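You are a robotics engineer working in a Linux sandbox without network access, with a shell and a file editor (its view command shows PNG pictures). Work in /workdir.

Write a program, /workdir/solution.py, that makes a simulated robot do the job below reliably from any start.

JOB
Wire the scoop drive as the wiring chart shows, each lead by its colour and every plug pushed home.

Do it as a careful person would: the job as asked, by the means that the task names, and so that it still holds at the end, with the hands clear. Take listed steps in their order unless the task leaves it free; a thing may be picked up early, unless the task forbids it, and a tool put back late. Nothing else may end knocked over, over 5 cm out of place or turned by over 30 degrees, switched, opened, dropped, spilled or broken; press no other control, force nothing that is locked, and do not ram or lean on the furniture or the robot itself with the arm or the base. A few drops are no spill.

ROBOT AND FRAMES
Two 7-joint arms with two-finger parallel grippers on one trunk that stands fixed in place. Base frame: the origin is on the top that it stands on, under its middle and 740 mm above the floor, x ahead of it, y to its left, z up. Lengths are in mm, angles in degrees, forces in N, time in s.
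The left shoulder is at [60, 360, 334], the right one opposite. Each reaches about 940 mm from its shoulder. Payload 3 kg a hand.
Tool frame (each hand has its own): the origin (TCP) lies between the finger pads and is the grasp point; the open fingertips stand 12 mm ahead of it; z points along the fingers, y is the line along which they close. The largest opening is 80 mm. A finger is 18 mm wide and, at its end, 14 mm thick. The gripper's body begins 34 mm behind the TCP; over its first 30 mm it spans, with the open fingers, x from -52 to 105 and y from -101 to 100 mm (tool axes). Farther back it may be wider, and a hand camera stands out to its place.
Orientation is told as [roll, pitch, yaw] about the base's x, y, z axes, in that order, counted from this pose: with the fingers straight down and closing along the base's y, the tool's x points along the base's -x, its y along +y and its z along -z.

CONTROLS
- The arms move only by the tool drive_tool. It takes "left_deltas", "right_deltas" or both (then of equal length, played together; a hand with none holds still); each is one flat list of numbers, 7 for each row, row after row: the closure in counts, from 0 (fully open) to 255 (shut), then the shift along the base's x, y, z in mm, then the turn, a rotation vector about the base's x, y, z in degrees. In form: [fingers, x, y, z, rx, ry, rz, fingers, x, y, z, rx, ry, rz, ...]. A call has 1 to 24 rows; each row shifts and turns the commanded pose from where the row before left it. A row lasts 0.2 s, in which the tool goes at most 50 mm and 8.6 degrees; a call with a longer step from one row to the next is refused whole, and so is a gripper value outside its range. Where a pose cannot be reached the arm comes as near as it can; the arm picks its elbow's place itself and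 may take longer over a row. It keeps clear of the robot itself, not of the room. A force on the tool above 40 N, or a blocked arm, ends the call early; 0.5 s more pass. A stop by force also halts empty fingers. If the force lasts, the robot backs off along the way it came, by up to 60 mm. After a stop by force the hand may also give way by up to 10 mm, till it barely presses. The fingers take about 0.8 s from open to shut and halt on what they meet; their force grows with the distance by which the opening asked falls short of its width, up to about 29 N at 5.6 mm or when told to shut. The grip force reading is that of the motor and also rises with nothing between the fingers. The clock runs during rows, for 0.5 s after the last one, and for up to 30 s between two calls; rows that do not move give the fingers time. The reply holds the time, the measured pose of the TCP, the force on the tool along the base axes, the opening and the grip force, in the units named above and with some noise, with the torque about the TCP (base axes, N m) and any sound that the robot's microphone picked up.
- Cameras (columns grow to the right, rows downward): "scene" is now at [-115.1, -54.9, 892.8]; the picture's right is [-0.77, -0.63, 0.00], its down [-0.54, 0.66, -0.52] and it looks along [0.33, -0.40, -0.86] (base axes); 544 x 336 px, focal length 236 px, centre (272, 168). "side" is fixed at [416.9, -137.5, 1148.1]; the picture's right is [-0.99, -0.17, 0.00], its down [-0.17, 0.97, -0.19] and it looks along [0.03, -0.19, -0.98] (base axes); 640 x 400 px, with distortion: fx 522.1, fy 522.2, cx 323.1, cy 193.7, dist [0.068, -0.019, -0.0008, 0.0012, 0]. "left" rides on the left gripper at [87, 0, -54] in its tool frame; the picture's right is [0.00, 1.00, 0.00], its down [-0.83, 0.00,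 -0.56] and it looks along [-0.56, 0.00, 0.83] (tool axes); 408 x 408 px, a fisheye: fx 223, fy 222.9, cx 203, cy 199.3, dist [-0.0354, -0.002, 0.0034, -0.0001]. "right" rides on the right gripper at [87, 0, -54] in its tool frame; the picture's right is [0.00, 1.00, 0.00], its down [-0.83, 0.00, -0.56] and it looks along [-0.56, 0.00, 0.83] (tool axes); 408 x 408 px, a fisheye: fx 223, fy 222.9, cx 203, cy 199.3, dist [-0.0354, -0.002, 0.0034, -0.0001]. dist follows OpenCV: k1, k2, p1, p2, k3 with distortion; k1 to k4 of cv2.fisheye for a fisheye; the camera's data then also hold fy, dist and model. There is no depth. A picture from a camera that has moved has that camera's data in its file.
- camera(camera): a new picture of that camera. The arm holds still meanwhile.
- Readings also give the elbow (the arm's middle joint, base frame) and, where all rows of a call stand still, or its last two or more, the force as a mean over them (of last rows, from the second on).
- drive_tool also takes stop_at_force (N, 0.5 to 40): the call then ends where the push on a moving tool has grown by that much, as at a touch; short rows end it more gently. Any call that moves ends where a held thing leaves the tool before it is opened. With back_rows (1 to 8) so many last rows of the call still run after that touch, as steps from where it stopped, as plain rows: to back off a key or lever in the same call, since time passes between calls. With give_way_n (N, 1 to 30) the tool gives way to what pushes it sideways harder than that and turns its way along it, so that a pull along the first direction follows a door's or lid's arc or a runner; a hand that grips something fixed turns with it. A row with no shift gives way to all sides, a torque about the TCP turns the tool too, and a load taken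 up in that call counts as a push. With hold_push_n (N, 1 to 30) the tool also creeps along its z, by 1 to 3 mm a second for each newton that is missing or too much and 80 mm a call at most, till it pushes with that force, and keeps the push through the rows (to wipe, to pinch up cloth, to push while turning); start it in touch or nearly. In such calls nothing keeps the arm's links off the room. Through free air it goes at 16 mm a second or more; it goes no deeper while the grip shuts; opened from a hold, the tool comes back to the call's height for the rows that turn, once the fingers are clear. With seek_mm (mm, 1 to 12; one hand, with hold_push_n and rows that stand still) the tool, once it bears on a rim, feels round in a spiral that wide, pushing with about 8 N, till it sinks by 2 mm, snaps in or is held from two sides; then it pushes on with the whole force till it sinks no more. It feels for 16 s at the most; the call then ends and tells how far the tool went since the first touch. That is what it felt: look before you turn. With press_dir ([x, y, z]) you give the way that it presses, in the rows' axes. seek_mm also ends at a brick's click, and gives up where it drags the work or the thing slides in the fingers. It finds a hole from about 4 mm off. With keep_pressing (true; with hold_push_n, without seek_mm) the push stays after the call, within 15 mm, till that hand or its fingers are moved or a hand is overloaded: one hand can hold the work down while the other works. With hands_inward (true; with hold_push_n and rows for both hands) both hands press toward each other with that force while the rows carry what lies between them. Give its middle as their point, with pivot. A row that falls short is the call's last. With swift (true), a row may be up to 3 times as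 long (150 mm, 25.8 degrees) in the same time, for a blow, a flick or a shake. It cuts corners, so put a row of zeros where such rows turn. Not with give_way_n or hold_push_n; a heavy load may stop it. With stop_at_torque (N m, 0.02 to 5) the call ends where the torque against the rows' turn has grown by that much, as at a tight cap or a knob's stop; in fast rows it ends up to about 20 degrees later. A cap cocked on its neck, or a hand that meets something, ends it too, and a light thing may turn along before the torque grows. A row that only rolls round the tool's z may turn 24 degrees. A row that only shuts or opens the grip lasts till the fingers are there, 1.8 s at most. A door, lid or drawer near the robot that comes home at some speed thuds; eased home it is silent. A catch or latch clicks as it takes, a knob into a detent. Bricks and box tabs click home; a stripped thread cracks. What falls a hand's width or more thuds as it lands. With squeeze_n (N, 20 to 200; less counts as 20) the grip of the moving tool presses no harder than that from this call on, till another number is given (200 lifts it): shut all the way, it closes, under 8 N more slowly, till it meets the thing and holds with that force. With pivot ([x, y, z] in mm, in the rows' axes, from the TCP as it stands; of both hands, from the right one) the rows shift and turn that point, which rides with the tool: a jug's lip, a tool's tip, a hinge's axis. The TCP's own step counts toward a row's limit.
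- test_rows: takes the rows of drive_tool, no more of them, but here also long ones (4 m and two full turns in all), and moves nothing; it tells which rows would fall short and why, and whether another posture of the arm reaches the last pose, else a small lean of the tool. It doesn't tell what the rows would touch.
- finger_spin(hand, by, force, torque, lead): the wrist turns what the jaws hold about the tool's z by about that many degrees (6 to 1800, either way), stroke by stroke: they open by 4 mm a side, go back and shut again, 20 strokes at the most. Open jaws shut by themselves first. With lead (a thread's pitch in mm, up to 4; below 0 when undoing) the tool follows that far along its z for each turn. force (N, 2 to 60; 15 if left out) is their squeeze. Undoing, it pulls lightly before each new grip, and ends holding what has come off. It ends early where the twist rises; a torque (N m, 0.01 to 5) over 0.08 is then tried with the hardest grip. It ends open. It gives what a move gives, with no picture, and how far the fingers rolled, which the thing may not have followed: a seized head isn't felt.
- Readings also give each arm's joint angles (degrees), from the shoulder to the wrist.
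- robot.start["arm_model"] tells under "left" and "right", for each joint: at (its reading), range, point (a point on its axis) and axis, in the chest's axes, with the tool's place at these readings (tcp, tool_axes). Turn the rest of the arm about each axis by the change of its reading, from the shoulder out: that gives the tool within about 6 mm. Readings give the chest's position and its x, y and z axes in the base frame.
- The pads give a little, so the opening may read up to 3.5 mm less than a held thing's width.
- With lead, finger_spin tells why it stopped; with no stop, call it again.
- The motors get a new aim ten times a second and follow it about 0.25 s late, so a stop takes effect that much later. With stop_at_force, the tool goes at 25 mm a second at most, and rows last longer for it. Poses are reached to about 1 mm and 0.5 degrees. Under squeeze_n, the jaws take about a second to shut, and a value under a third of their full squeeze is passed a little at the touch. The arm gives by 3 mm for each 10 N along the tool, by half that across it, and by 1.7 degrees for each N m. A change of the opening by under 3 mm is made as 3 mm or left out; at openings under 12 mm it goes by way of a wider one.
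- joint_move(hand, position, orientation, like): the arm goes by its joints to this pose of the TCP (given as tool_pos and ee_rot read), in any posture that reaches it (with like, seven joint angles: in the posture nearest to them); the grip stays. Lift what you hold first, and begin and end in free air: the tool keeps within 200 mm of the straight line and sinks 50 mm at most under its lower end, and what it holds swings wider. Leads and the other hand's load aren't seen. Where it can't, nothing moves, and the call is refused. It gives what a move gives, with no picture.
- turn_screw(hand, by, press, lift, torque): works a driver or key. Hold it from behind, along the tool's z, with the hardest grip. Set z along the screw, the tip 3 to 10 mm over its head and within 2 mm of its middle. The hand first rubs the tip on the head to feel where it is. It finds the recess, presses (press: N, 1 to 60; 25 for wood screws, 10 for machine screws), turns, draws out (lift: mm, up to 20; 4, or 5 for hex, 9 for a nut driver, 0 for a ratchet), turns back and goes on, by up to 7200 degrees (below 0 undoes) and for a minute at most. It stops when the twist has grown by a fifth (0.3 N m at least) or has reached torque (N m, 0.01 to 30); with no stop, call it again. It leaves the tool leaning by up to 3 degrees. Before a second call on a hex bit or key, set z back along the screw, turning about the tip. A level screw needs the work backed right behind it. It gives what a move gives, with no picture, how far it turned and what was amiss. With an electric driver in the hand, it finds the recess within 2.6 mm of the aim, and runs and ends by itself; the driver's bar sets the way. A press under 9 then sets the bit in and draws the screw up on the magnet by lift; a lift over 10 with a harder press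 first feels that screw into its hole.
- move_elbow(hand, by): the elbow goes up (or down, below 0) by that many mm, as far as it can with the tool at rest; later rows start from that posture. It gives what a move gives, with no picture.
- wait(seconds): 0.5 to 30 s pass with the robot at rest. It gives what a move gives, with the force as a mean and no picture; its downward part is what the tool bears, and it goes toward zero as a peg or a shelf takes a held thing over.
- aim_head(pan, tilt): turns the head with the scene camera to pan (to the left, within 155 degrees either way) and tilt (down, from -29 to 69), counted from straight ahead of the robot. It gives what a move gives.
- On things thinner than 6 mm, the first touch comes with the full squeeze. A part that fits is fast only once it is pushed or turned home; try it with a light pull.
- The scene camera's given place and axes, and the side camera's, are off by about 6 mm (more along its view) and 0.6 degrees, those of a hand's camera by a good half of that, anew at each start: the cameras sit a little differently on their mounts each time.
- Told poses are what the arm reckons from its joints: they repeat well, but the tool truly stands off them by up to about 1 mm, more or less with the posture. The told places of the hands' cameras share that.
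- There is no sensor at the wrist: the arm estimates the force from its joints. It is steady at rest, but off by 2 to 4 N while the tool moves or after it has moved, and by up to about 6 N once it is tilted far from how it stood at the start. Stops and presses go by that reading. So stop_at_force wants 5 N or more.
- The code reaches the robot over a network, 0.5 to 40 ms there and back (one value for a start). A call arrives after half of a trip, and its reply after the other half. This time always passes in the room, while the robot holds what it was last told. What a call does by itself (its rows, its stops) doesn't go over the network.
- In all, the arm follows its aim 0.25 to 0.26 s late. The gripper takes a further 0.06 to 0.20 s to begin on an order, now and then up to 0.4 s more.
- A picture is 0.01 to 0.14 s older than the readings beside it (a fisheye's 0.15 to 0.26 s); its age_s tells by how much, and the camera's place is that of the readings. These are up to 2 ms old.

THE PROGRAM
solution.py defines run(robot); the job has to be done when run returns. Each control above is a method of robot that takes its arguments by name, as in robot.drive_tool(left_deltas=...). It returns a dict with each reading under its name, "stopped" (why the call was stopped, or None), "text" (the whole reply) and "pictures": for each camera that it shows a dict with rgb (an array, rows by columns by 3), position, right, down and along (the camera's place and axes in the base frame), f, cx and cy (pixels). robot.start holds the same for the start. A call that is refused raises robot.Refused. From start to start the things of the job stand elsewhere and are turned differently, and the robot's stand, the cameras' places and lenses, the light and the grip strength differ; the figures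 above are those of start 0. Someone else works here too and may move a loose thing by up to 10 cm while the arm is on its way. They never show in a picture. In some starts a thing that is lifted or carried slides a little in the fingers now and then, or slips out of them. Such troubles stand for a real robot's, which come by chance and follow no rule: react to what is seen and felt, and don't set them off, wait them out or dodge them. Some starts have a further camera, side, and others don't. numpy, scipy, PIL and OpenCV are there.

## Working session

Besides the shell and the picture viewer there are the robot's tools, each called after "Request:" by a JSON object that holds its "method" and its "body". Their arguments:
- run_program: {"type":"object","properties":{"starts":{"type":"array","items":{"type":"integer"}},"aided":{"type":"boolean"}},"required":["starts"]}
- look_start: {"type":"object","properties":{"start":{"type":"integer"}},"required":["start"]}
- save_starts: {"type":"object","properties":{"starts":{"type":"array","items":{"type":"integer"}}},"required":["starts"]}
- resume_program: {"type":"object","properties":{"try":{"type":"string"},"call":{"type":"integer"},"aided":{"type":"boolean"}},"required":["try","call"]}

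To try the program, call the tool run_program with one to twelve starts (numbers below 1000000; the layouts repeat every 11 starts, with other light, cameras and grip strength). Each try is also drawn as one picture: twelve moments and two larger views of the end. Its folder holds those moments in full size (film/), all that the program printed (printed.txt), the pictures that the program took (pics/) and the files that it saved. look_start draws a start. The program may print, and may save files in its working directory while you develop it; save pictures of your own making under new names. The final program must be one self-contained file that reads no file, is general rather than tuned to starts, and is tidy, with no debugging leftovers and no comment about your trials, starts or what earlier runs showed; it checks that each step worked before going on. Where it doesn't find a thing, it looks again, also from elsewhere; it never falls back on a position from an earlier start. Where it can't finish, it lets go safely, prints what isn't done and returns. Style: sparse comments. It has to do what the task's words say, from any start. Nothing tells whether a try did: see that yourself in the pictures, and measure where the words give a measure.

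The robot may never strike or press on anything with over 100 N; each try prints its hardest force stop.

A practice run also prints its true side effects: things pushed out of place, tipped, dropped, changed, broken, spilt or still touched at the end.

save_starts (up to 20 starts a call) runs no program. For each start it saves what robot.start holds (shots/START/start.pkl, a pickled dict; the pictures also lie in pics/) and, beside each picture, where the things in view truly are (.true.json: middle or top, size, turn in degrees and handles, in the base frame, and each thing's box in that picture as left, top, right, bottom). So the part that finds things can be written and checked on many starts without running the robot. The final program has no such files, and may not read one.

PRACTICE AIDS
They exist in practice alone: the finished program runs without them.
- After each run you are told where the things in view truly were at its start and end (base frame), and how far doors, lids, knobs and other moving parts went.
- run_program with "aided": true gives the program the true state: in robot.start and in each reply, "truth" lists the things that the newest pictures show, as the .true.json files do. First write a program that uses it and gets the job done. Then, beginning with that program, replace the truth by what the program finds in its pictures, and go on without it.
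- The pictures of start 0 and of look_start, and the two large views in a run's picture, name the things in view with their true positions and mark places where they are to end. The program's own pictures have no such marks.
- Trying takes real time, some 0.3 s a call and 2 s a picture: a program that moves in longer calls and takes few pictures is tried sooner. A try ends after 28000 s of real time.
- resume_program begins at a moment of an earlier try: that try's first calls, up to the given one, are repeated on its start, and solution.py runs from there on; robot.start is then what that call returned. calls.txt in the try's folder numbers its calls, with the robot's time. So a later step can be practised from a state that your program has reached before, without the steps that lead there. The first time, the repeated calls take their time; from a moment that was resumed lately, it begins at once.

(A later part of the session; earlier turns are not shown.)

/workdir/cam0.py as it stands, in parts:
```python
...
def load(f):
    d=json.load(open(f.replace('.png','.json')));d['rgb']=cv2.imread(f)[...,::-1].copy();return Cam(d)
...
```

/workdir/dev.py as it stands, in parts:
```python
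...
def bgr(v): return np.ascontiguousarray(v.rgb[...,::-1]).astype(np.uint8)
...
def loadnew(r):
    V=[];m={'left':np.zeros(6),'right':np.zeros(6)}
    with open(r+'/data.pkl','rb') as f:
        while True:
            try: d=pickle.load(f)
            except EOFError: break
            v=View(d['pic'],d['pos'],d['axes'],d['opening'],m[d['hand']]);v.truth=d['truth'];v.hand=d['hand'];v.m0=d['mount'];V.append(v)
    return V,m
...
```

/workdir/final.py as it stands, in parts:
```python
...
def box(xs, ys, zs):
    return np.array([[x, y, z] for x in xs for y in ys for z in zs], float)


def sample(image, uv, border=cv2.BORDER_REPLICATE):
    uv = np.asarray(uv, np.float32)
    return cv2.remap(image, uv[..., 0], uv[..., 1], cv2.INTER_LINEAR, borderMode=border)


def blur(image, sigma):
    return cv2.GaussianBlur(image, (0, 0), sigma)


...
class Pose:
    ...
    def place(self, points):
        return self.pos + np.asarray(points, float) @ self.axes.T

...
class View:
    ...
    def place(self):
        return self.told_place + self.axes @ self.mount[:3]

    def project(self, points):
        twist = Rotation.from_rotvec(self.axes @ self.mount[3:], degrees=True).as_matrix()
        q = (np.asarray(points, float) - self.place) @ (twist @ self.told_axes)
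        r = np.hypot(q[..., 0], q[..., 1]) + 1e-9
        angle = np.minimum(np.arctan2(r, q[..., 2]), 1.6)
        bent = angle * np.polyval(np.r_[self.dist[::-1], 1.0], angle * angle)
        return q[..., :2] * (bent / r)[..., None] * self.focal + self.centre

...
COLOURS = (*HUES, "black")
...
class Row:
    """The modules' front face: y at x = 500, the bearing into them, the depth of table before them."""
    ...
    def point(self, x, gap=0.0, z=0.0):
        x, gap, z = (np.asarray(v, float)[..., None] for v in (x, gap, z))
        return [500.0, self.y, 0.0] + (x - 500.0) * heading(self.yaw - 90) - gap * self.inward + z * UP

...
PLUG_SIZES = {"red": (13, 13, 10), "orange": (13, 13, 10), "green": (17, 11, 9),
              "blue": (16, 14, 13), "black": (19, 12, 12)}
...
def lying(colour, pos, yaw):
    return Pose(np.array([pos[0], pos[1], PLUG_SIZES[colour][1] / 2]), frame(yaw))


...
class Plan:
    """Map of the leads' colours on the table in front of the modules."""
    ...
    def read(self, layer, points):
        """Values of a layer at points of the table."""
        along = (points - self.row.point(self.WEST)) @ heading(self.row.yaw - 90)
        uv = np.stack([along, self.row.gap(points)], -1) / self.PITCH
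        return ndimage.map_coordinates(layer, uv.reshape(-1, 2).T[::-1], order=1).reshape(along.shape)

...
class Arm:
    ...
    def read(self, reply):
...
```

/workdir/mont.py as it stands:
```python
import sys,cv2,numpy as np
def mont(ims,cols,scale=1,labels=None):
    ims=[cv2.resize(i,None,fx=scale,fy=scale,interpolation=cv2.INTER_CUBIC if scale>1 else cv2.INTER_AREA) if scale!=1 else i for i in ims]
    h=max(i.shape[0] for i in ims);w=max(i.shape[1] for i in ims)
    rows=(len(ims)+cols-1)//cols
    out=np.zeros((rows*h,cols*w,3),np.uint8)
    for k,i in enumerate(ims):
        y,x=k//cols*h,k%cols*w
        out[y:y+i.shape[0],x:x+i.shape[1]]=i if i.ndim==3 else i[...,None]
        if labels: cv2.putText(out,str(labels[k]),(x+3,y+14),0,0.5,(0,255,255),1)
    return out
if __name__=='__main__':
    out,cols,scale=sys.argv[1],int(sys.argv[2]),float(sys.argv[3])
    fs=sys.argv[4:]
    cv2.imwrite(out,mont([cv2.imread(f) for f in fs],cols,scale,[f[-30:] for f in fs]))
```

View /workdir/runs/041_start140/film.png

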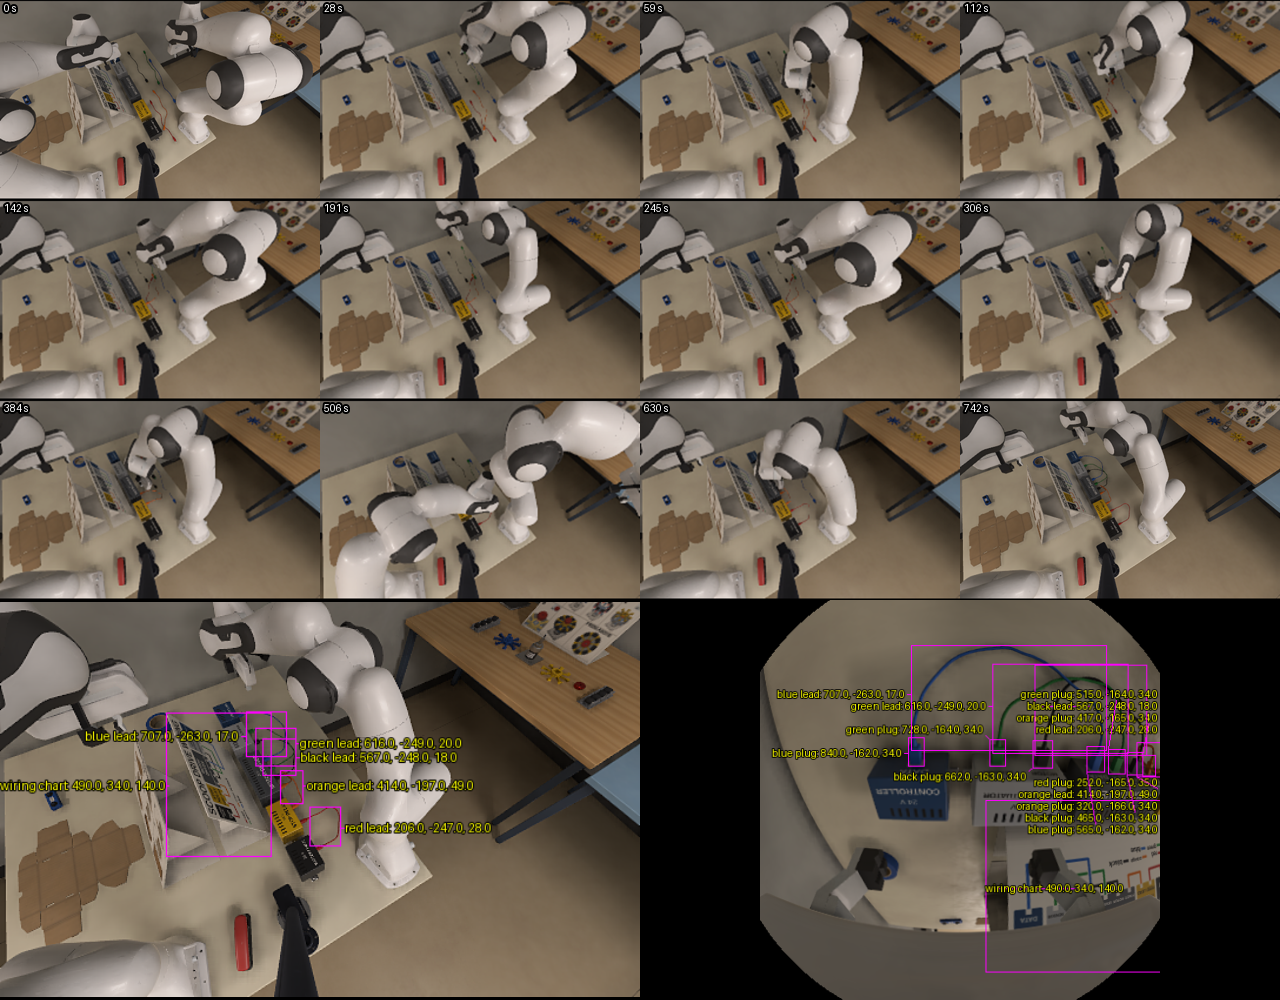

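```bash
cd /workdir; cat pp.py; ls runs/041_start140/pics | tail -8; grep -n "look\|^MOVE\|^SETBACK" runs/041_start140/log.txt | cut -c1-70 | sed -n 12,75p | tr '\n' ';' ; echo; grep -n -A22 "MOVE insert orange (295" runs/041_start144/log.txt | cut -c1-250
```

```text
# plan pictures of a run: python pp.py run first last [step]
from dev import *
import sys,re
r=sys.argv[1];V,m=loadnew(r)
log=open(r+'/log.txt').read().split('\n')
y=float(re.search(r'Row\(y=(?:np.float64\()?(-[\d.]+)',' '.join(log))[1])
sets=[];looks=[]
for l in log:
    if l.startswith('look'): looks.append(int(l.split()[1]))
    if l.startswith('MOVE'): sets.append((looks[-2:],l[5:60]))
ims=[]
for k in map(int,sys.argv[2:]):
    S=[V[i] for i in sets[k][0]]
    for v in S: v.mount=v.m0
    row=Row(y,90.,298.)
    xs,g=(np.arange(60,790,1.) if __import__("os").environ.get("W") else np.arange(230,960,1.)),np.arange(-10,310,1.)
    pts=row.point(xs[None],g[:,None],5.)
    a=[sample(bgr(v),v.project(pts)) for v in S]
    im=np.where((xs>585)[None,:,None],a[0],a[1]).copy()
    cv2.putText(im,'%d %s'%(k,sets[k][1]),(3,312),0,.45,(0,0,255),1)
    ims.append(im)
if len(ims)%2: ims.append(0*im)
cv2.imwrite('v/pp.png',np.vstack([np.hstack(ims[i:i+2]) for i in range(0,len(ims),2)]))
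432_right.json
432_right.png
434_right.json
434_right.png
436_right.json
436_right.png
438_right.json
438_right.png
34:look 11;40:MOVE rake red (325,47,-2) None s252 via (324,156,0) v-48 None;48:look 12;51:look 13;57:MOVE relocate orange (378,174,-4) rightR s415 via (779,192,350) v-6;59:look 14;69:look 15;72:look 16;78:MOVE insert orange (476,141,171) right s318 via (432,120,168) v31 -;80:look 17;100:look 18;102:look 19;108:MOVE insert orange (543,179,-9) right s415 via (543,179,-9) v-8 No;110:look 20;116:SETBACK something is in the fingers' way [ 537.  -329.5   23.8] 20;120:look 21;122:look 22;128:MOVE relocate orange (542,179,-11) rightC s415 via (503,216,-23) v;130:look 23;136:SETBACK something is in the fingers' way [ 484.3 -318.3   33.4] 20;140:look 24;143:look 25;149:MOVE insert orange (543,179,-12) right s415 via (543,179,-12) v-27;151:look 26;157:SETBACK something is in the fingers' way [ 536.2 -330.    23.7] 20;161:look 27;163:look 28;169:MOVE insert orange (541,179,-12) right s415 via (541,179,-12) v-57;171:look 29;177:SETBACK something is in the fingers' way [ 534.4 -329.7   23.6] 20;181:look 30;183:look 31;189:MOVE relocate orange (540,179,-13) rightR s415 via (503,216,337) v;191:look 32;201:look 33;203:look 34;209:MOVE insert orange (507,219,-22) right s415 via (507,219,-22) v61 ;211:look 35;231:look 36;234:look 37;239:MOVE relocate red (512,154,-49) right s252 via (779,192,-14) v-35 ;241:look 38;252:look 39;255:look 40;260:MOVE relocate black (521,110,179) right s466 via (432,144,185) v-5;262:look 41;272:look 42;274:look 43;279:MOVE rake red (489,77,168) None s140 via (489,120,0) v1 None;287:look 44;290:look 45;295:MOVE insert red (484,120,-174) leftR s140 via (299,204,181) v47 ->;305:look 46;307:look 47;310:look 48;334:look 49;337:look 50;342:MOVE insert red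 (374,157,-6) leftR s252 via (374,157,-6) v-1 None;352:look 51;376:look 52;379:look 53;383:MOVE insert black (793,113,4) right s663 via (732,120,4) v33 -> (4;385:look 54;405:look 55;
223:MOVE insert orange (295,126,169) right s368 via (312,120,169) v3 -> (594,145,5)
224-right 15 {} [ 299.5 -277.2  110.1] [0.0, -11.8, 169.1] 31.2 [-1.3, -0.7, 1.0] [  64.  -26.  -62.  174.  -34.   36. -131.] None t=323 
225-look 34
226-CLOSE [-1.1  0.5  0. ] 2 0.66 lit 15.4 
227-right 2 {} [ 298.4 -275.8   40. ] [-0.2, -12.2, 170.5] 20.9 [-1.1, -0.5, 2.2] [ 133.  -11. -127.  172.  -22.   14. -141.] None t=325 
228-right 1 {'stop_at_force': 12} [ 298.5 -275.6   27.4] [0.0, -11.7, 170.9] 20.9 [-1.1, -0.2, 4.0] [ 146.  -14. -142.  171.  -32.   11. -134.] stopped in row 1 (right hand): the force on the tool changed by as much as was asked; the commanded pose n
229-right 1 {'stop_at_force': 12} [ 297.7 -275.4   21.6] [-0.1, -12.0, 170.6] 21.3 [-1.8, 1.5, 2.6] [ 149.  -16. -146.  170.  -35.   11. -132.] stopped in row 1 (right hand): the force on the tool changed by as much as was asked; the commanded pose n
230-right 1 {'stop_at_force': 12} [ 297.3 -276.7   18.4] [0.1, -12.1, 170.6] 21.3 [-2.8, 2.1, 2.9] [ 151.  -16. -148.  170.  -37.   10. -131.] None t=329 
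231-right 5 {} [ 297.5 -277.    18.5] [0.1, -12.1, 170.6] 12.2 [-2.4, -0.5, 2.1] [ 151.  -16. -148.  170.  -37.   10. -131.] None t=331 
232-right 7 {'hold_push_n': 21.0, 'press_dir': [-0.0, -0.0, -1.0]} [ 297.8 -277.    18.2] [0.1, -12.1, 170.7] 12.2 [-3.8, -0.4, 20.0] [ 151.  -17. -148.  170.  -38.   10. -131.] None t=332 
233-level -0.1
234-right 3 {} [ 297.4 -277.6   44.6] [0.1, -12.1, 170.6] 12.2 [-1.2, 0.5, -0.4] [ 130.   -9. -122.  173.  -16.   14. -146.] None t=334 
235-right 3 {} [ 315.5 -270.    75.5] [0.3, -11.8, 168.9] 12.2 [-2.5, 0.8, 0.7] [  89.  -13.  -82.  171.  -22.   24. -139.] None t=335 
236-test [ 368.3 -163.6   45.8] every row is in reach
237-right 10 {} [ 360.6 -243.7   72.7] [0.9, -12.6, 90.8] 12.2 [-21.6, 11.5, -5.5] [ 119.  -12. -104.  170.   14.    5.  -90.] None t=338 
238-SETBACK the arm fell short [ 360.6 -243.7   72.7] 12.2 [ 119.  -12. -104.  170.   14.    5.  -90.]
239-right 1 {} [ 366.6 -246.7  110.9] [0.3, -12.3, 90.2] 12.2 [-5.6, 5.8, -7.0] [ 71. -13. -58. 171.   5.  13. -82.] None t=339 heard: pop
240-right 14 {} [ 330.3 -294.9   35.6] [-0.4, -11.6, 179.9] 12.2 [0.4, -0.9, 0.5] [ 133.  -15. -133.  166.  -36.   18. -144.] None t=342 heard: pop
241-right 1 {'stop_at_force': 10} [ 328.9 -294.6   21.2] [-0.1, -12.0, 179.6] 12.2 [-0.5, -0.9, 8.0] [ 136.  -20. -139.  164.  -47.   19. -135.] None t=344 
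242-right 3 {} [ 329.2 -294.    22.3] [-0.2, -11.9, 179.6] 21.3 [-2.0, -0.3, 0.9] [ 135.  -20. -138.  164.  -47.   19. -136.] None t=346 
243-right 2 {} [ 327.1 -293.5  106.9] [0.0, -12.3, 179.5] 21.3 [-1.9, 1.7, 0.3] [  71.  -23.  -70.  169.  -35.   38. -144.] None t=348 
244-right 3 {} [ 327.2 -293.4  106.9] [0.0, -12.4, 179.5] 30.0 [-2.8, 1.4, 0.3] [  71.  -23.  -70.  169.  -34.   38. -144.] None t=350 
245-right 1 {} [ 327.3 -293.6  109.9] [0.0, -12.4, 179.5] 30.0 [-1.2, 1.5, -1.2] [  70.  -24.  -69.  169.  -35.   39. -143.] None t=350 
```

```bash
cd /workdir; python pp.py runs/041_start140 3 7 8 9 12 13 && cp v/pp.png v/p140.png; W=1 python pp.py runs/041_start144 6 7 8 9 15 16 && cp v/pp.png v/p144.png; python - <<'P'
import cv2,glob,numpy as np
f=sorted(glob.glob('/workdir/runs/041_start140/pics/*.png'))[-4:-2]
cv2.imwrite('/workdir/v/e140.png',np.hstack([cv2.resize(cv2.imread(p),None,fx=2,fy=2,interpolation=cv2.INTER_CUBIC) for p in f]))
P
```

```text
(no output)
```

View /workdir/v/p140.png

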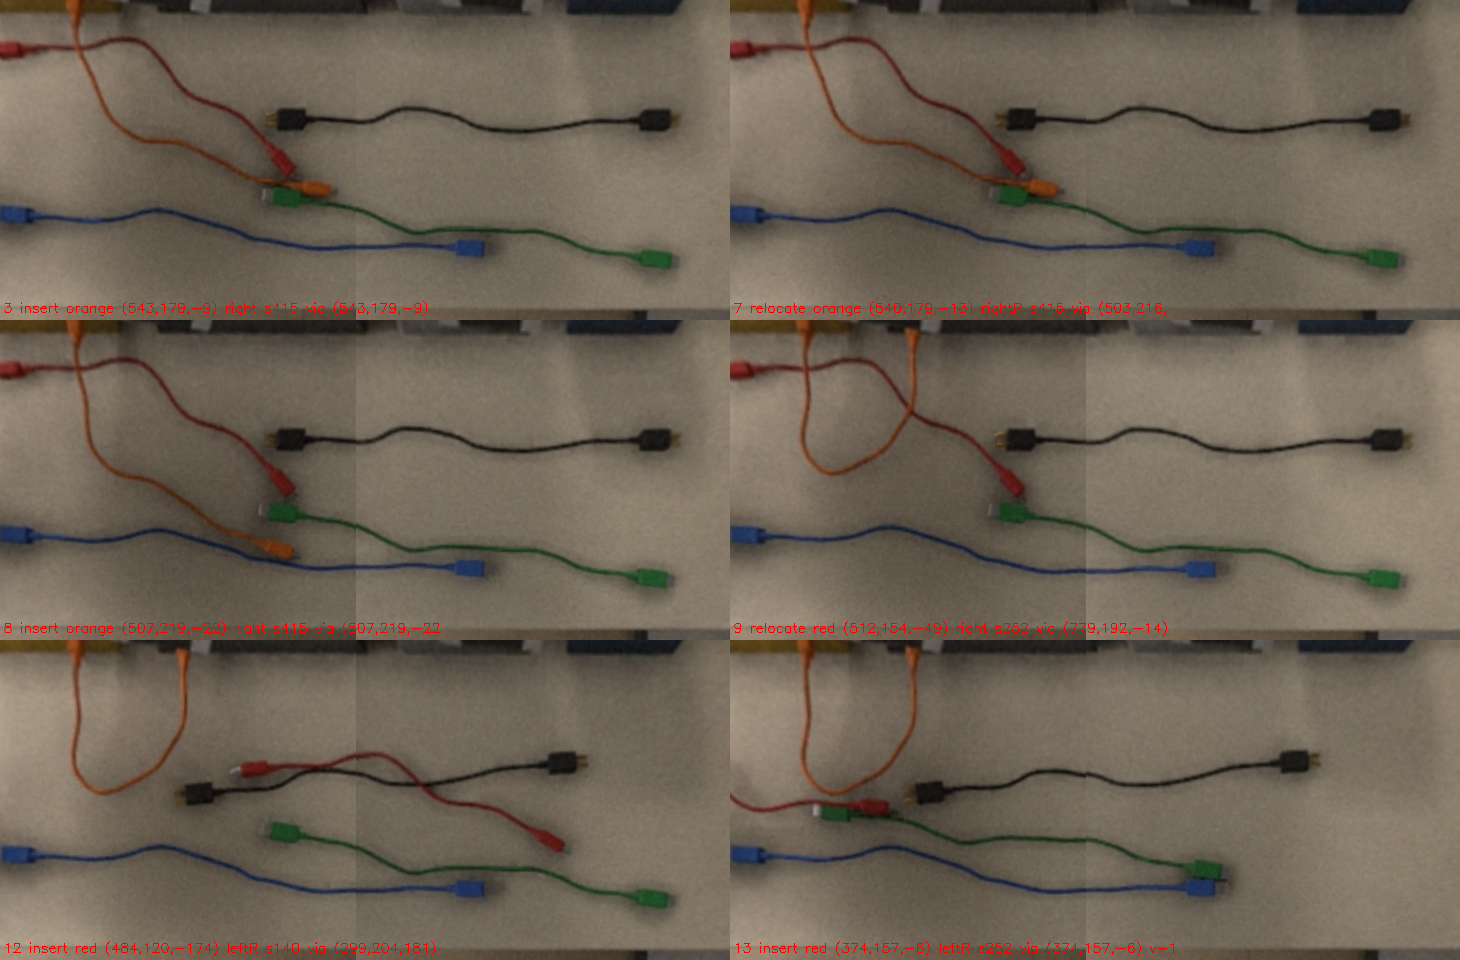

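View /workdir/v/p144.png

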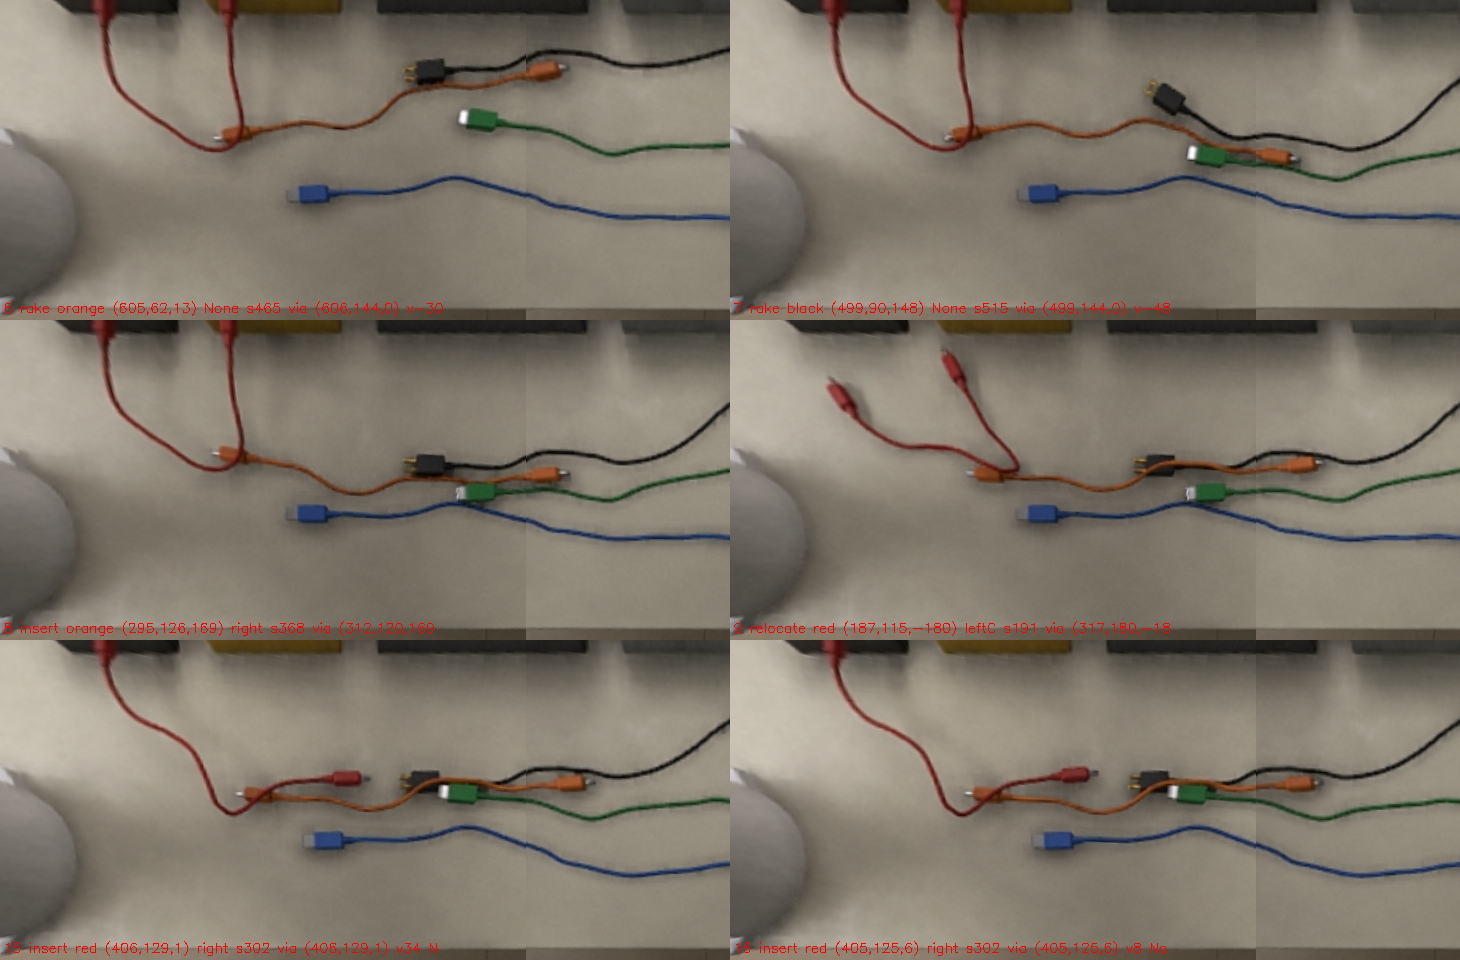

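View /workdir/v/e140.png

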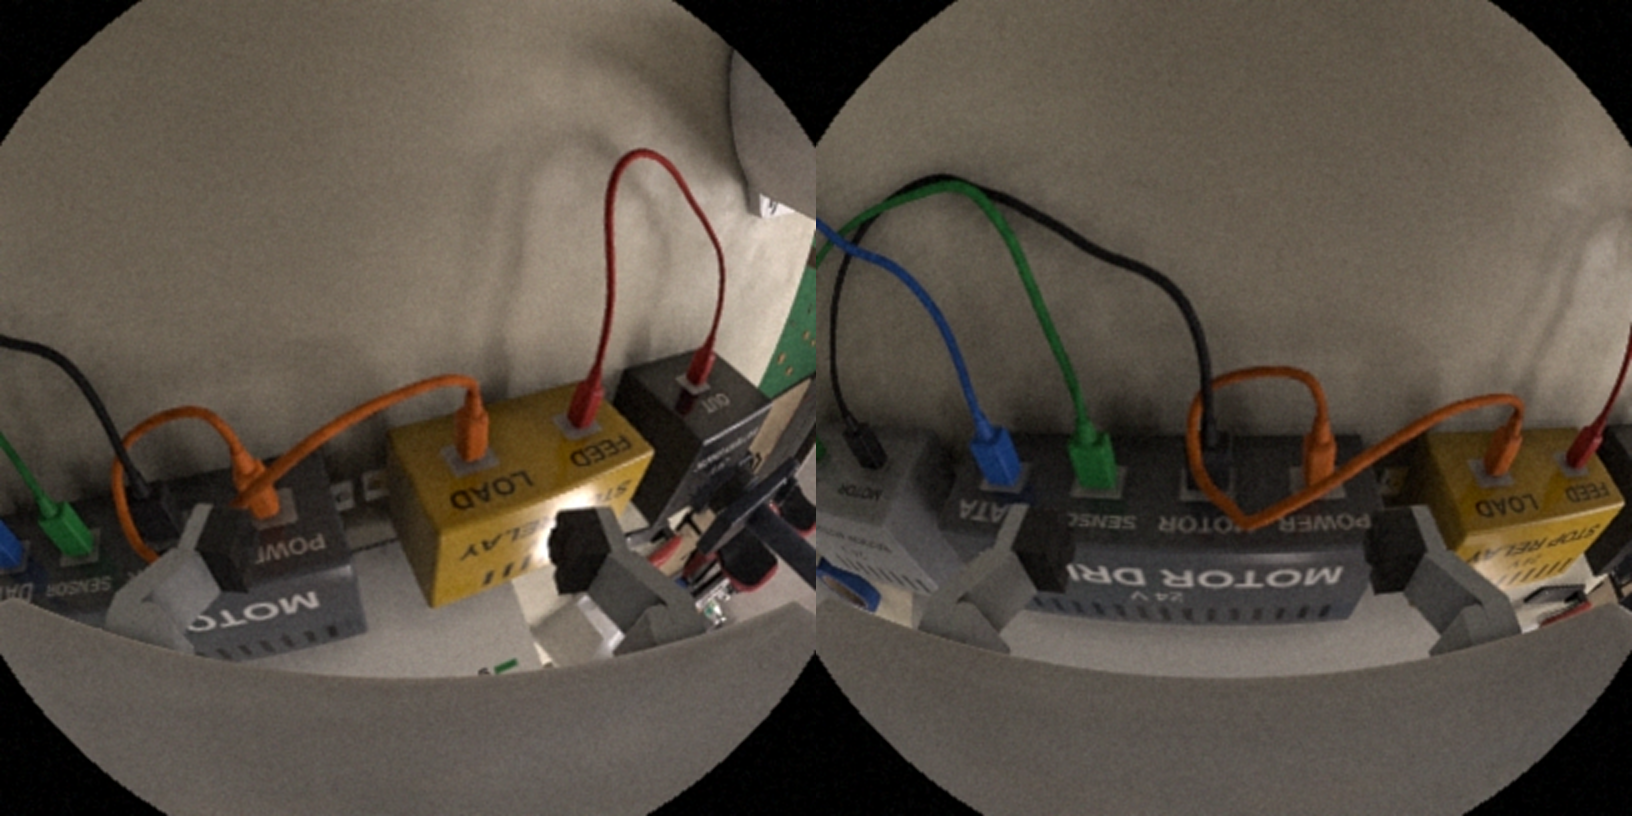

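```bash
cd /workdir; cat dev.py | head -60; cat > lp.py <<'EOF'
# picks near finished loops
from dev import *
import sys,re,glob
out=[]
for r in sys.argv[1:]:
    log=open(r+'/log.txt').read().split('\n')
    filled={}
    mv=None
    for i,l in enumerate(log):
        m=re.match(r'MOVE (\w+) (\w+) \((-?\d+),(-?\d+),(-?\d+)\) (\w+) s(\d+)',l)
        if m:
            j=i+1
            while j<len(log) and not log[j].startswith(('MOVE','END')): j+=1
            seg=log[i:j]
            x,g,yaw=map(float,m.group(3,4,5))
            if m[1]!='rake':
                for c,xs in filled.items():
                    if len(xs)==2 and c!=m[2] and min(xs)-40<x<max(xs)+40 and g<175:
                        k=[n for n,s in enumerate(seg) if s.startswith('CLOSE')]
                        if not k: continue
                        look=int(seg[k[0]-1].split()[1]) if seg[k[0]-1].startswith('look') else None
                        lit=re.search(r'lit (\S+)',seg[k[0]])[1]
                        out.append((r,look))
                        print(len(out)-1,r[5:],m[1],m[2],m[6],'in',c,'dxW %.0f dxE %.0f gap %.0f yaw %.0f'%(x-min(xs),x-max(xs),g,yaw),'L',lit,'POP' if any('pop' in s for s in seg) else '', 'SET' if any(s.startswith('SETBACK') for s in seg) else '')
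            if m[1]=='insert' and not any(s.startswith('SETBACK') for s in seg):
                filled.setdefault(m[2],set()).add(int(m[7]))
pickle.dump(out,open('v/lp.pkl','wb'))
EOF
python lp.py runs/034_* runs/040_* runs/041_*
```

```text
import glob,pickle,numpy as np,cv2
from mont import mont
np.set_printoptions(precision=2,suppress=True,linewidth=170)
for f in sorted(glob.glob('/workdir/src/[a-z]_*.py')): exec(compile(open(f).read(),f,'exec'))
RUNS=['runs/009_start11','runs/009_start1','runs/007_start2']+[f'runs/009_start{i}' for i in range(3,11)]
def loadrun(r):
    D=pickle.load(open(r+'/data.pkl','rb'));m={'left':np.zeros(6),'right':np.zeros(6)};V={}
    for d in D:
        v=View(d['pic'],d['pos'],turn('xyz',d['rot'])@TOOL_DOWN,d['opening'],m[d['hand']]);v.truth=d['truth']
        V.setdefault(d['hand'][0]+':'+d['tag'],[]).append(v)
    return V,m
def bgr(v): return np.ascontiguousarray(v.rgb[...,::-1]).astype(np.uint8)
def LOG(*a): pass
def loadnew(r):
    V=[];m={'left':np.zeros(6),'right':np.zeros(6)}
    with open(r+'/data.pkl','rb') as f:
        while True:
            try: d=pickle.load(f)
            except EOFError: break
            v=View(d['pic'],d['pos'],d['axes'],d['opening'],m[d['hand']]);v.truth=d['truth'];v.hand=d['hand'];v.m0=d['mount'];V.append(v)
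    return V,m
def draw(v,plug,k=3,half=35):
    c=v.project(plug.pos).round().astype(int)
    im=cv2.resize(cv2.getRectSubPix(bgr(v),(2*half+1,)*2,tuple(map(float,c))),None,fx=k,fy=k,interpolation=cv2.INTER_CUBIC)
    for p in v.project(plug.pose.place(np.vstack([outline(v,plug.colour,plug.pose)[0],[[16,0,0],[19,0,0]]]))):
        cv2.circle(im,tuple(np.round(((p-c+half+.5)*k-.5)*8).astype(int)),6,(255,0,255),-1,cv2.LINE_AA,3)
    return np.ascontiguousarray(im[::-1,::-1])
def truepose(t):
    c=t['name'].split()[0];yaw=t['yaw']+90
    p=np.array(t['centre'])+heading(yaw)*(12-PLUG_SIZES[c][2])/2
    return c,p,yaw
def planpic(P,plugs=()):
    t=P.tint;im=np.dstack([t['blue']+t['black'],t['green']+t['black']+.55*t['orange'],t['red']+t['orange']+t['black']]).clip(0,1)*215+40*P.seen[...,None]
    im=im.astype(np.uint8).copy()
    for p in plugs:
        q=[np.array([(x-P.row.point(P.WEST))@heading(P.row.yaw-90),P.row.gap(x)])/P.PITCH for x in (p.pos,p.pose.place([35,0,0]))]
        cv2.arrowedLine(im,*[tuple(np.round(u).astype(int)) for u in q],(255,0,255),1)
    return im
0 034_start111 insert orange right in red dxW 112 dxE 0 gap 127 yaw 158 L 9.5  SET
1 034_start112 insert green right in black dxW 26 dxE -171 gap 141 yaw -171 L 7.6  
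2 034_start112 insert red leftR in orange dxW 34 dxE -63 gap 105 yaw 144 L 4.3  
3 034_start113 insert green right in orange dxW 95 dxE -2 gap 119 yaw -179 L 6.8  
4 034_start114 insert green right in orange dxW 119 dxE 22 gap 168 yaw 180 L 1.8  
5 034_start114 insert green right in black dxW -28 dxE -225 gap 168 yaw 180 L 1.8  
6 034_start114 insert blue right in black dxW 194 dxE -3 gap 154 yaw 17 L 2.0  
7 034_start114 insert blue right in green dxW 144 dxE -70 gap 154 yaw 17 L 2.0  
8 034_start115 insert green right in black dxW 77 dxE -121 gap 158 yaw -154 L 7.1  
9 034_start116 insert green right in black dxW 26 dxE -171 gap 158 yaw 179 L 8.3  
10 034_start117 insert black right in orange dxW 69 dxE -28 gap 164 yaw 178 L 1.4  
11 034_start117 insert green right in black dxW 1 dxE -196 gap 119 yaw -178 L 3.7  
12 034_start118 insert green right in orange dxW 127 dxE 30 gap 171 yaw 175 L 4.2  
13 034_start118 insert green right in black dxW -20 dxE -217 gap 171 yaw 175 L 4.2  
14 034_start119 insert black right in orange dxW 137 dxE 39 gap 160 yaw -168 L 2.4  
15 034_start119 insert green right in black dxW 92 dxE -105 gap 155 yaw -178 L 4.6  
16 034_start120 insert black right in orange dxW 91 dxE -6 gap 122 yaw -170 L 7.4  
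17 034_start120 relocate green right in orange dxW 36 dxE -61 gap 131 yaw 150 L 29.9  SET
18 034_start120 insert green right in black dxW -2 dxE -199 gap 150 yaw 157 L 1.4  
19 034_start121 insert green right in black dxW 77 dxE -120 gap 170 yaw -179 L 1.9  
20 040_start122 insert orange right in red dxW 108 dxE -4 gap 125 yaw 168 L 11.1  SET
21 040_start122 insert black right in orange dxW 69 dxE -28 gap 144 yaw 169 L 2.9  
22 040_start123 insert green right in orange dxW 104 dxE 6 gap 152 yaw -178 L 4.9  
23 040_start124 insert green right in orange dxW 96 dxE -1 gap 117 yaw 176 L 4.8  
24 040_start125 insert green right in orange dxW 114 dxE 16 gap 153 yaw 176 L 2.2  
25 040_start125 insert green right in black dxW -34 dxE -231 gap 153 yaw 176 L 2.2  
26 040_start125 insert blue right in black dxW 191 dxE -6 gap 148 yaw 0 L 2.3  
27 040_start125 insert blue right in green dxW 141 dxE -72 gap 148 yaw 0 L 2.3  
28 040_start128 insert green right in black dxW 11 dxE -186 gap 121 yaw -167 L 3.2  
29 040_start130 insert black right in orange dxW 135 dxE 38 gap 163 yaw -164 L 2.3  
30 040_start130 insert green right in black dxW 92 dxE -105 gap 156 yaw -179 L 6.3  
31 040_start131 insert black right in orange dxW 89 dxE -8 gap 119 yaw -170 L 4.7  
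32 040_start132 insert green right in black dxW 78 dxE -119 gap 169 yaw -178 L 1.6  
33 040_start134 insert green right in orange dxW 104 dxE 6 gap 160 yaw -173 L 3.0  
34 041_start133 insert orange right in red dxW 106 dxE -6 gap 124 yaw -171 L 12.1  SET
35 041_start133 relocate black rightC in orange dxW 130 dxE 33 gap 96 yaw 152 L 1.7  
36 041_start133 insert black right in orange dxW 69 dxE -28 gap 153 yaw 171 L 1.9  
37 041_start135 insert green right in orange dxW 97 dxE 0 gap 117 yaw 180 L 4.2  
38 041_start136 insert green right in orange dxW 118 dxE 21 gap 164 yaw 180 L 2.7  
39 041_start136 insert green right in black dxW -29 dxE -227 gap 164 yaw 180 L 2.7  
40 041_start136 insert blue right in black dxW 198 dxE 0 gap 155 yaw 14 L 0.9  
41 041_start136 insert blue right in green dxW 148 dxE -66 gap 155 yaw 14 L 0.9  
42 041_start138 insert green right in orange dxW 118 dxE 21 gap 156 yaw 175 L 17.2  
43 041_start138 insert green right in black dxW -29 dxE -226 gap 156 yaw 175 L 17.2  
44 041_start139 insert green right in black dxW 9 dxE -188 gap 123 yaw -172 L 4.0  SET
45 041_start139 insert green right in black dxW 23 dxE -174 gap 138 yaw -168 L 3.4  
46 041_start140 insert red leftR in orange dxW 56 dxE -41 gap 157 yaw -6 L 22.5  
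47 041_start140 insert black right in orange dxW 65 dxE -32 gap 147 yaw -179 L 13.6  
48 041_start140 insert green right in orange dxW 18 dxE -79 gap 157 yaw 176 L 3.0  
49 041_start141 insert green right in black dxW 92 dxE -105 gap 156 yaw -179 L 5.6  
50 041_start142 insert black right in orange dxW 90 dxE -7 gap 122 yaw -169 L 6.0  
51 041_start142 insert green right in orange dxW 119 dxE 22 gap 161 yaw 177 L 2.8  
52 041_start142 insert green right in black dxW -28 dxE -225 gap 161 yaw 177 L 2.8  
53 041_start143 insert green right in black dxW 78 dxE -119 gap 170 yaw -178 L 2.7  
54 041_start144 insert orange right in red dxW 104 dxE -7 gap 126 yaw 169 L 15.4 POP SET
55 041_start144 insert orange right in red dxW 127 dxE 16 gap 145 yaw 174 L 0.8  
56 041_start144 insert black right in orange dxW 116 dxE 19 gap 125 yaw 178 L 3.0  
57 041_start144 insert green right in black dxW 7 dxE -191 gap 140 yaw 169 L 2.6  
58 041_start145 insert green right in orange dxW 104 dxE 7 gap 151 yaw -178 L 2.7  
```

```bash
cd /workdir; cat > lp2.py <<'EOF'
from dev import *
import sys
out=pickle.load(open('v/lp.pkl','rb'))
seen=set();ims=[];cache={}
for k,(r,look) in enumerate(out):
    if (r,look) in seen or look is None: continue
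    seen.add((r,look))
    if r not in cache: cache={r:loadnew(r)[0]}
    v=cache[r][look];v.mount=v.m0
    c=v.tcp
    xs,ys=c[0]+np.arange(-95,95,1.),c[1]+np.arange(80,-60,-1.)
    pts=np.stack(np.broadcast_arrays(xs[None],ys[:,None],8.),-1)
    im=sample(bgr(v),v.project(pts)).copy()
    cv2.putText(im,'%d'%k,(3,14),0,.5,(0,0,255),1)
    ims.append(im)
while len(ims)%8: ims.append(0*im)
cv2.imwrite('v/lp.png',np.vstack([np.hstack(ims[i:i+8]) for i in range(0,len(ims),8)]))
EOF
python lp2.py
```

```text
(no output)
```

View /workdir/v/lp.png

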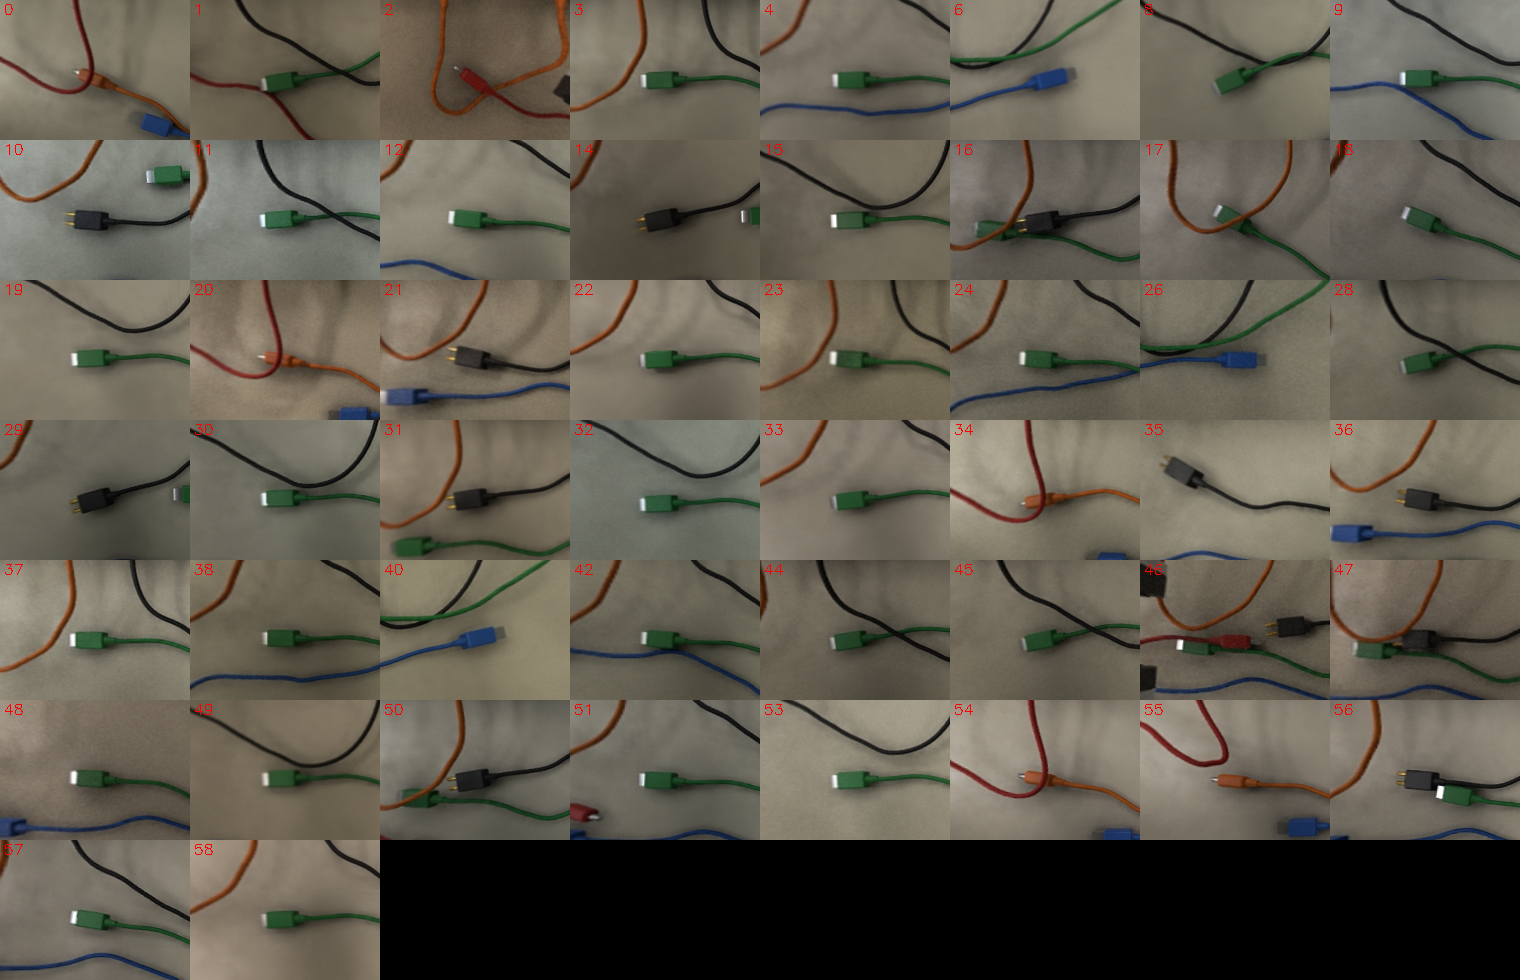

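```bash
cd /workdir; cat > lp3.py <<'EOF'
from dev import *
import sys,re
out=pickle.load(open('v/lp.pkl','rb'))
seen=set();cache={};res=[]
for k,(r,look) in enumerate(out):
    if (r,look) in seen or look is None: continue
    seen.add((r,look))
    if r not in cache: cache={r:loadnew(r)[0]}
    V=cache[r]
    log=open(r+'/log.txt').read().split('\n')
    y=float(re.search(r'Row\(y=(?:np.float64\()?(-[\d.]+)',' '.join(log))[1])
    i=log.index('look %d'%look)
    j=max(n for n in range(i) if log[n].startswith('MOVE'))
    looks=[int(l.split()[1]) for l in log[:j] if l.startswith('look')][-2:]
    m=re.match(r'MOVE (\w+) (\w+) \((-?\d+),(-?\d+),(-?\d+)\)',log[j]);x,g,yaw=map(float,m.group(3,4,5))
    cnt={}
    ins=[(n,l.split()[2]) for n,l in enumerate(log[:j]) if l.startswith('MOVE insert')]
    S=[V[n] for n in looks]
    for v in S: v.mount=v.m0
    row=Row(y,90.,298.);P=Plan(S,row)
    done=[c for c in COLOURS if c!=m[2] and sum(c==cc for _,cc in ins)>=2]
    pose=lying(m[2],row.point(x,g),yaw)
    xs=np.arange(-30.,41,5)
    pts=pose.place(box(xs,(-6,-3,0,3,6),[0])).reshape(-1,5,3)
    t=np.max([P.read(blur(P.tint[c],0.7),pts) for c in done],0).max(1)
    print('%2d'%k,m[2][:3],' '.join('%3d'%(100*u) if u>.1 else '  .' for u in t))
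print('      ',' '.join('%3d'%u for u in xs))
EOF
python lp3.py
```

```text
 0 ora   .   .   .   .   .   .   .  30   .   .   .   .   .   .   .
 1 gre  15  14  21  14   .   .   .   .   .  19   .  60  87  87  81
 2 red  97  84  89  22   .   .   .   .   .   .   .   .   .   .   .
 3 gre  25  24  36  44  18  13  13  12  20  11   .  38  80  82  80
 4 gre   .  12  14  15   .   .   .   .   .   .   .   .   .   .   .
 6 blu   .   .   .   .   .   .   .   .   .   .   .   .   .   .   .
 8 gre  68  86  40  25  10   .   .   .   .  24  16   .   .   .   .
 9 gre  34  18  19  22  12   .   .  11  12  23  11   .   .   .   .
10 bla   .   .   .   .   .   .   .   .   .  18  53  21   .   .   .
11 gre  15  14  27  23  12  11   .   .   .   .   .   .   .   .   .
12 gre   .  11  25  28  10   .   .   .   .   .   .   .   .   .   .
14 bla   .   .   .   .   .   .   .   .   .  44  70  68   .   .   .
15 gre   .   .  16  21   .   .   .   .   .  19  11   .   .   .   .
16 bla   .   .   .   .   .   .   .   .   .  17  87  95  90  92  94
17 gre   .   .   .   .  65  87  91  25   .   .   .   .   .   .   .
18 gre   .   .  11  22   .   .   .   .   .   .   .   .   .   .   .
19 gre   .   .  12  25   .   .   .   .   .   .   .   .   .   .   .
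20 ora   .   .   .   .   .   .  15  58   .   .   .   .   .   .   .
21 bla   .   .   .   .   .   .   .   .   .  44  65  75  87  81  69
22 gre  26  37  59  47  13  10  10  13  10   .   .   .   .   .   .
23 gre  12  15  27  43   .   .   .   .  10  16   .  11  57  60  18
24 gre  16  17  20  22  11   .   .   .   .   .   .   .   .   .   .
26 blu   .   .   .   .   .   .   .   .   .   .   .   .   .   .   .
28 gre  32  35  28  17   .   .   .   .   .   .   .   .   .   .   .
29 bla   .   .   .   .   .   .   .   .   .  46  53  20   .   .   .
30 gre  16  26  31  29   .   .   .   .   .   .   .   .   .   .   .
31 bla   .   .   .   .   .   .   .   .   .  62  95  82  72  66  64
32 gre   .  10  12  24   .   .   .   .   .   .   .   .   .   .   .
33 gre  14   .  20  17   .   .   .   .   .   .   .   .   .   .   .
34 ora   .   .   .   .   .   .  42  64  25  45  11   .  10  47  83
35 bla   .   .   .   .   .   .   .   .   .  34  50  11   .   .  76
36 bla   .   .   .   .   .   .   .   .   .  42  42  16   .   .  13
37 gre   .   .  22  26   .   .   .   .   .  10   .  35  85  76  79
38 gre   .   .  10  12   .   .   .   .   .   .   .   .   .   .   .
40 blu   .   .   .   .   .   .   .   .   .  20  32  12   .   .   .
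42 gre  35  53  90  87  22  17   .   .   .  13   .   .   .   .   .
44 gre  14   .  28  16   .   .   .   .   .  10   .   .   .   .   .
45 gre  14  19  23   .   .   .   .   .   .  15   .   .   .   .   .
46 red  56  74  50  23  55  65  47  60  52  21   .   .  13  18   .
47 bla   .   .   .   .   .   .   .   .  10  74  96  95  96  95  87
48 gre   .  16  31  44  11   .  10   .   .   .   .   .   .   .   .
49 gre  26  30  27  32   .   .   .   .   .   .   .   .   .   .   .
50 bla   .   .   .   .   .   .   .   .   .  26  78  73  68  89  67
51 gre  14  19  30  22   .   .   .   .   .   .   .   .   .   .   .
53 gre  31  24  25  31  11   .   .   .   .  10   .   .   .   .   .
54 ora   .   .   .   .   .  34  70  15   .   .   .   .   .   .   .
55 ora   .   .   .   .   .   .   .   .   .   .   .   .   .   .   .
56 bla   .   .   .   .   .   .   .   .   .  49  64  29   .   .   .
57 gre   .   .  13  18  10   .   .   .   .   .   .   .   .   .   .
58 gre   .   .  12  14  15   .   .  10  18   .   .   .   .   .   .
       -30 -25 -20 -15 -10  -5   0   5  10  15  20  25  30  35  40
```

```bash
cd /workdir; python - <<'P'
s=open('lp3.py').read()
a=s.index("    xs=np.arange(-30.,41,5)")
s=s[:a]+'''    half=PLUG_SIZES[m[2]][0]/2
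    o=[]
    for c in done:
        for lo,hi in ((-24,26),):
            pts=pose.place(box(np.arange(lo,hi+1,2.),(-half-9,-half-5,half+5,half+9),[0])).reshape(-1,4,3)
            t=P.read(P.tint[c],pts).max(0)
            if t.max()>.3: o.append('%s %s'%(c[:3],(100*t).astype(int)))
    print('%2d'%k,m[2][:3],o)
'''
open('lp4.py','w').write(s)
P
python lp4.py | grep -v '\[\]'
```

```text
 0 ora ['red [90 96 99 99]']
 1 gre ['red [ 0  0 97 97]', 'bla [ 0  0 44  9]']
 2 red ['ora [ 0  0 99 99]']
 3 gre ['ora [93 93  0  0]']
 6 blu ['bla [ 1 30  0  0]']
 8 gre ['bla [99 98 22  0]']
15 gre ['bla [88 99  0  0]']
16 bla ['ora [92 92  0  0]']
17 gre ['ora [96 96 97 99]']
20 ora ['red [82 84 97 86]']
21 bla ['ora [77 93  0  0]']
23 gre ['ora [74 74  0  0]']
26 blu ['gre [ 1  0  0 43]']
30 gre ['bla [95 99  0  0]']
31 bla ['ora [92 92  0  0]']
34 ora ['red [97 71 99 16]']
36 bla ['ora [79  0  0  0]']
37 gre ['ora [95 95  0  0]']
46 red ['ora [ 0  0  4 93]']
47 bla ['ora [95 95  0  0]']
49 gre ['bla [89 99  0  0]']
50 bla ['ora [95 94  0  0]']
54 ora ['red [97 97 99 99]']
```

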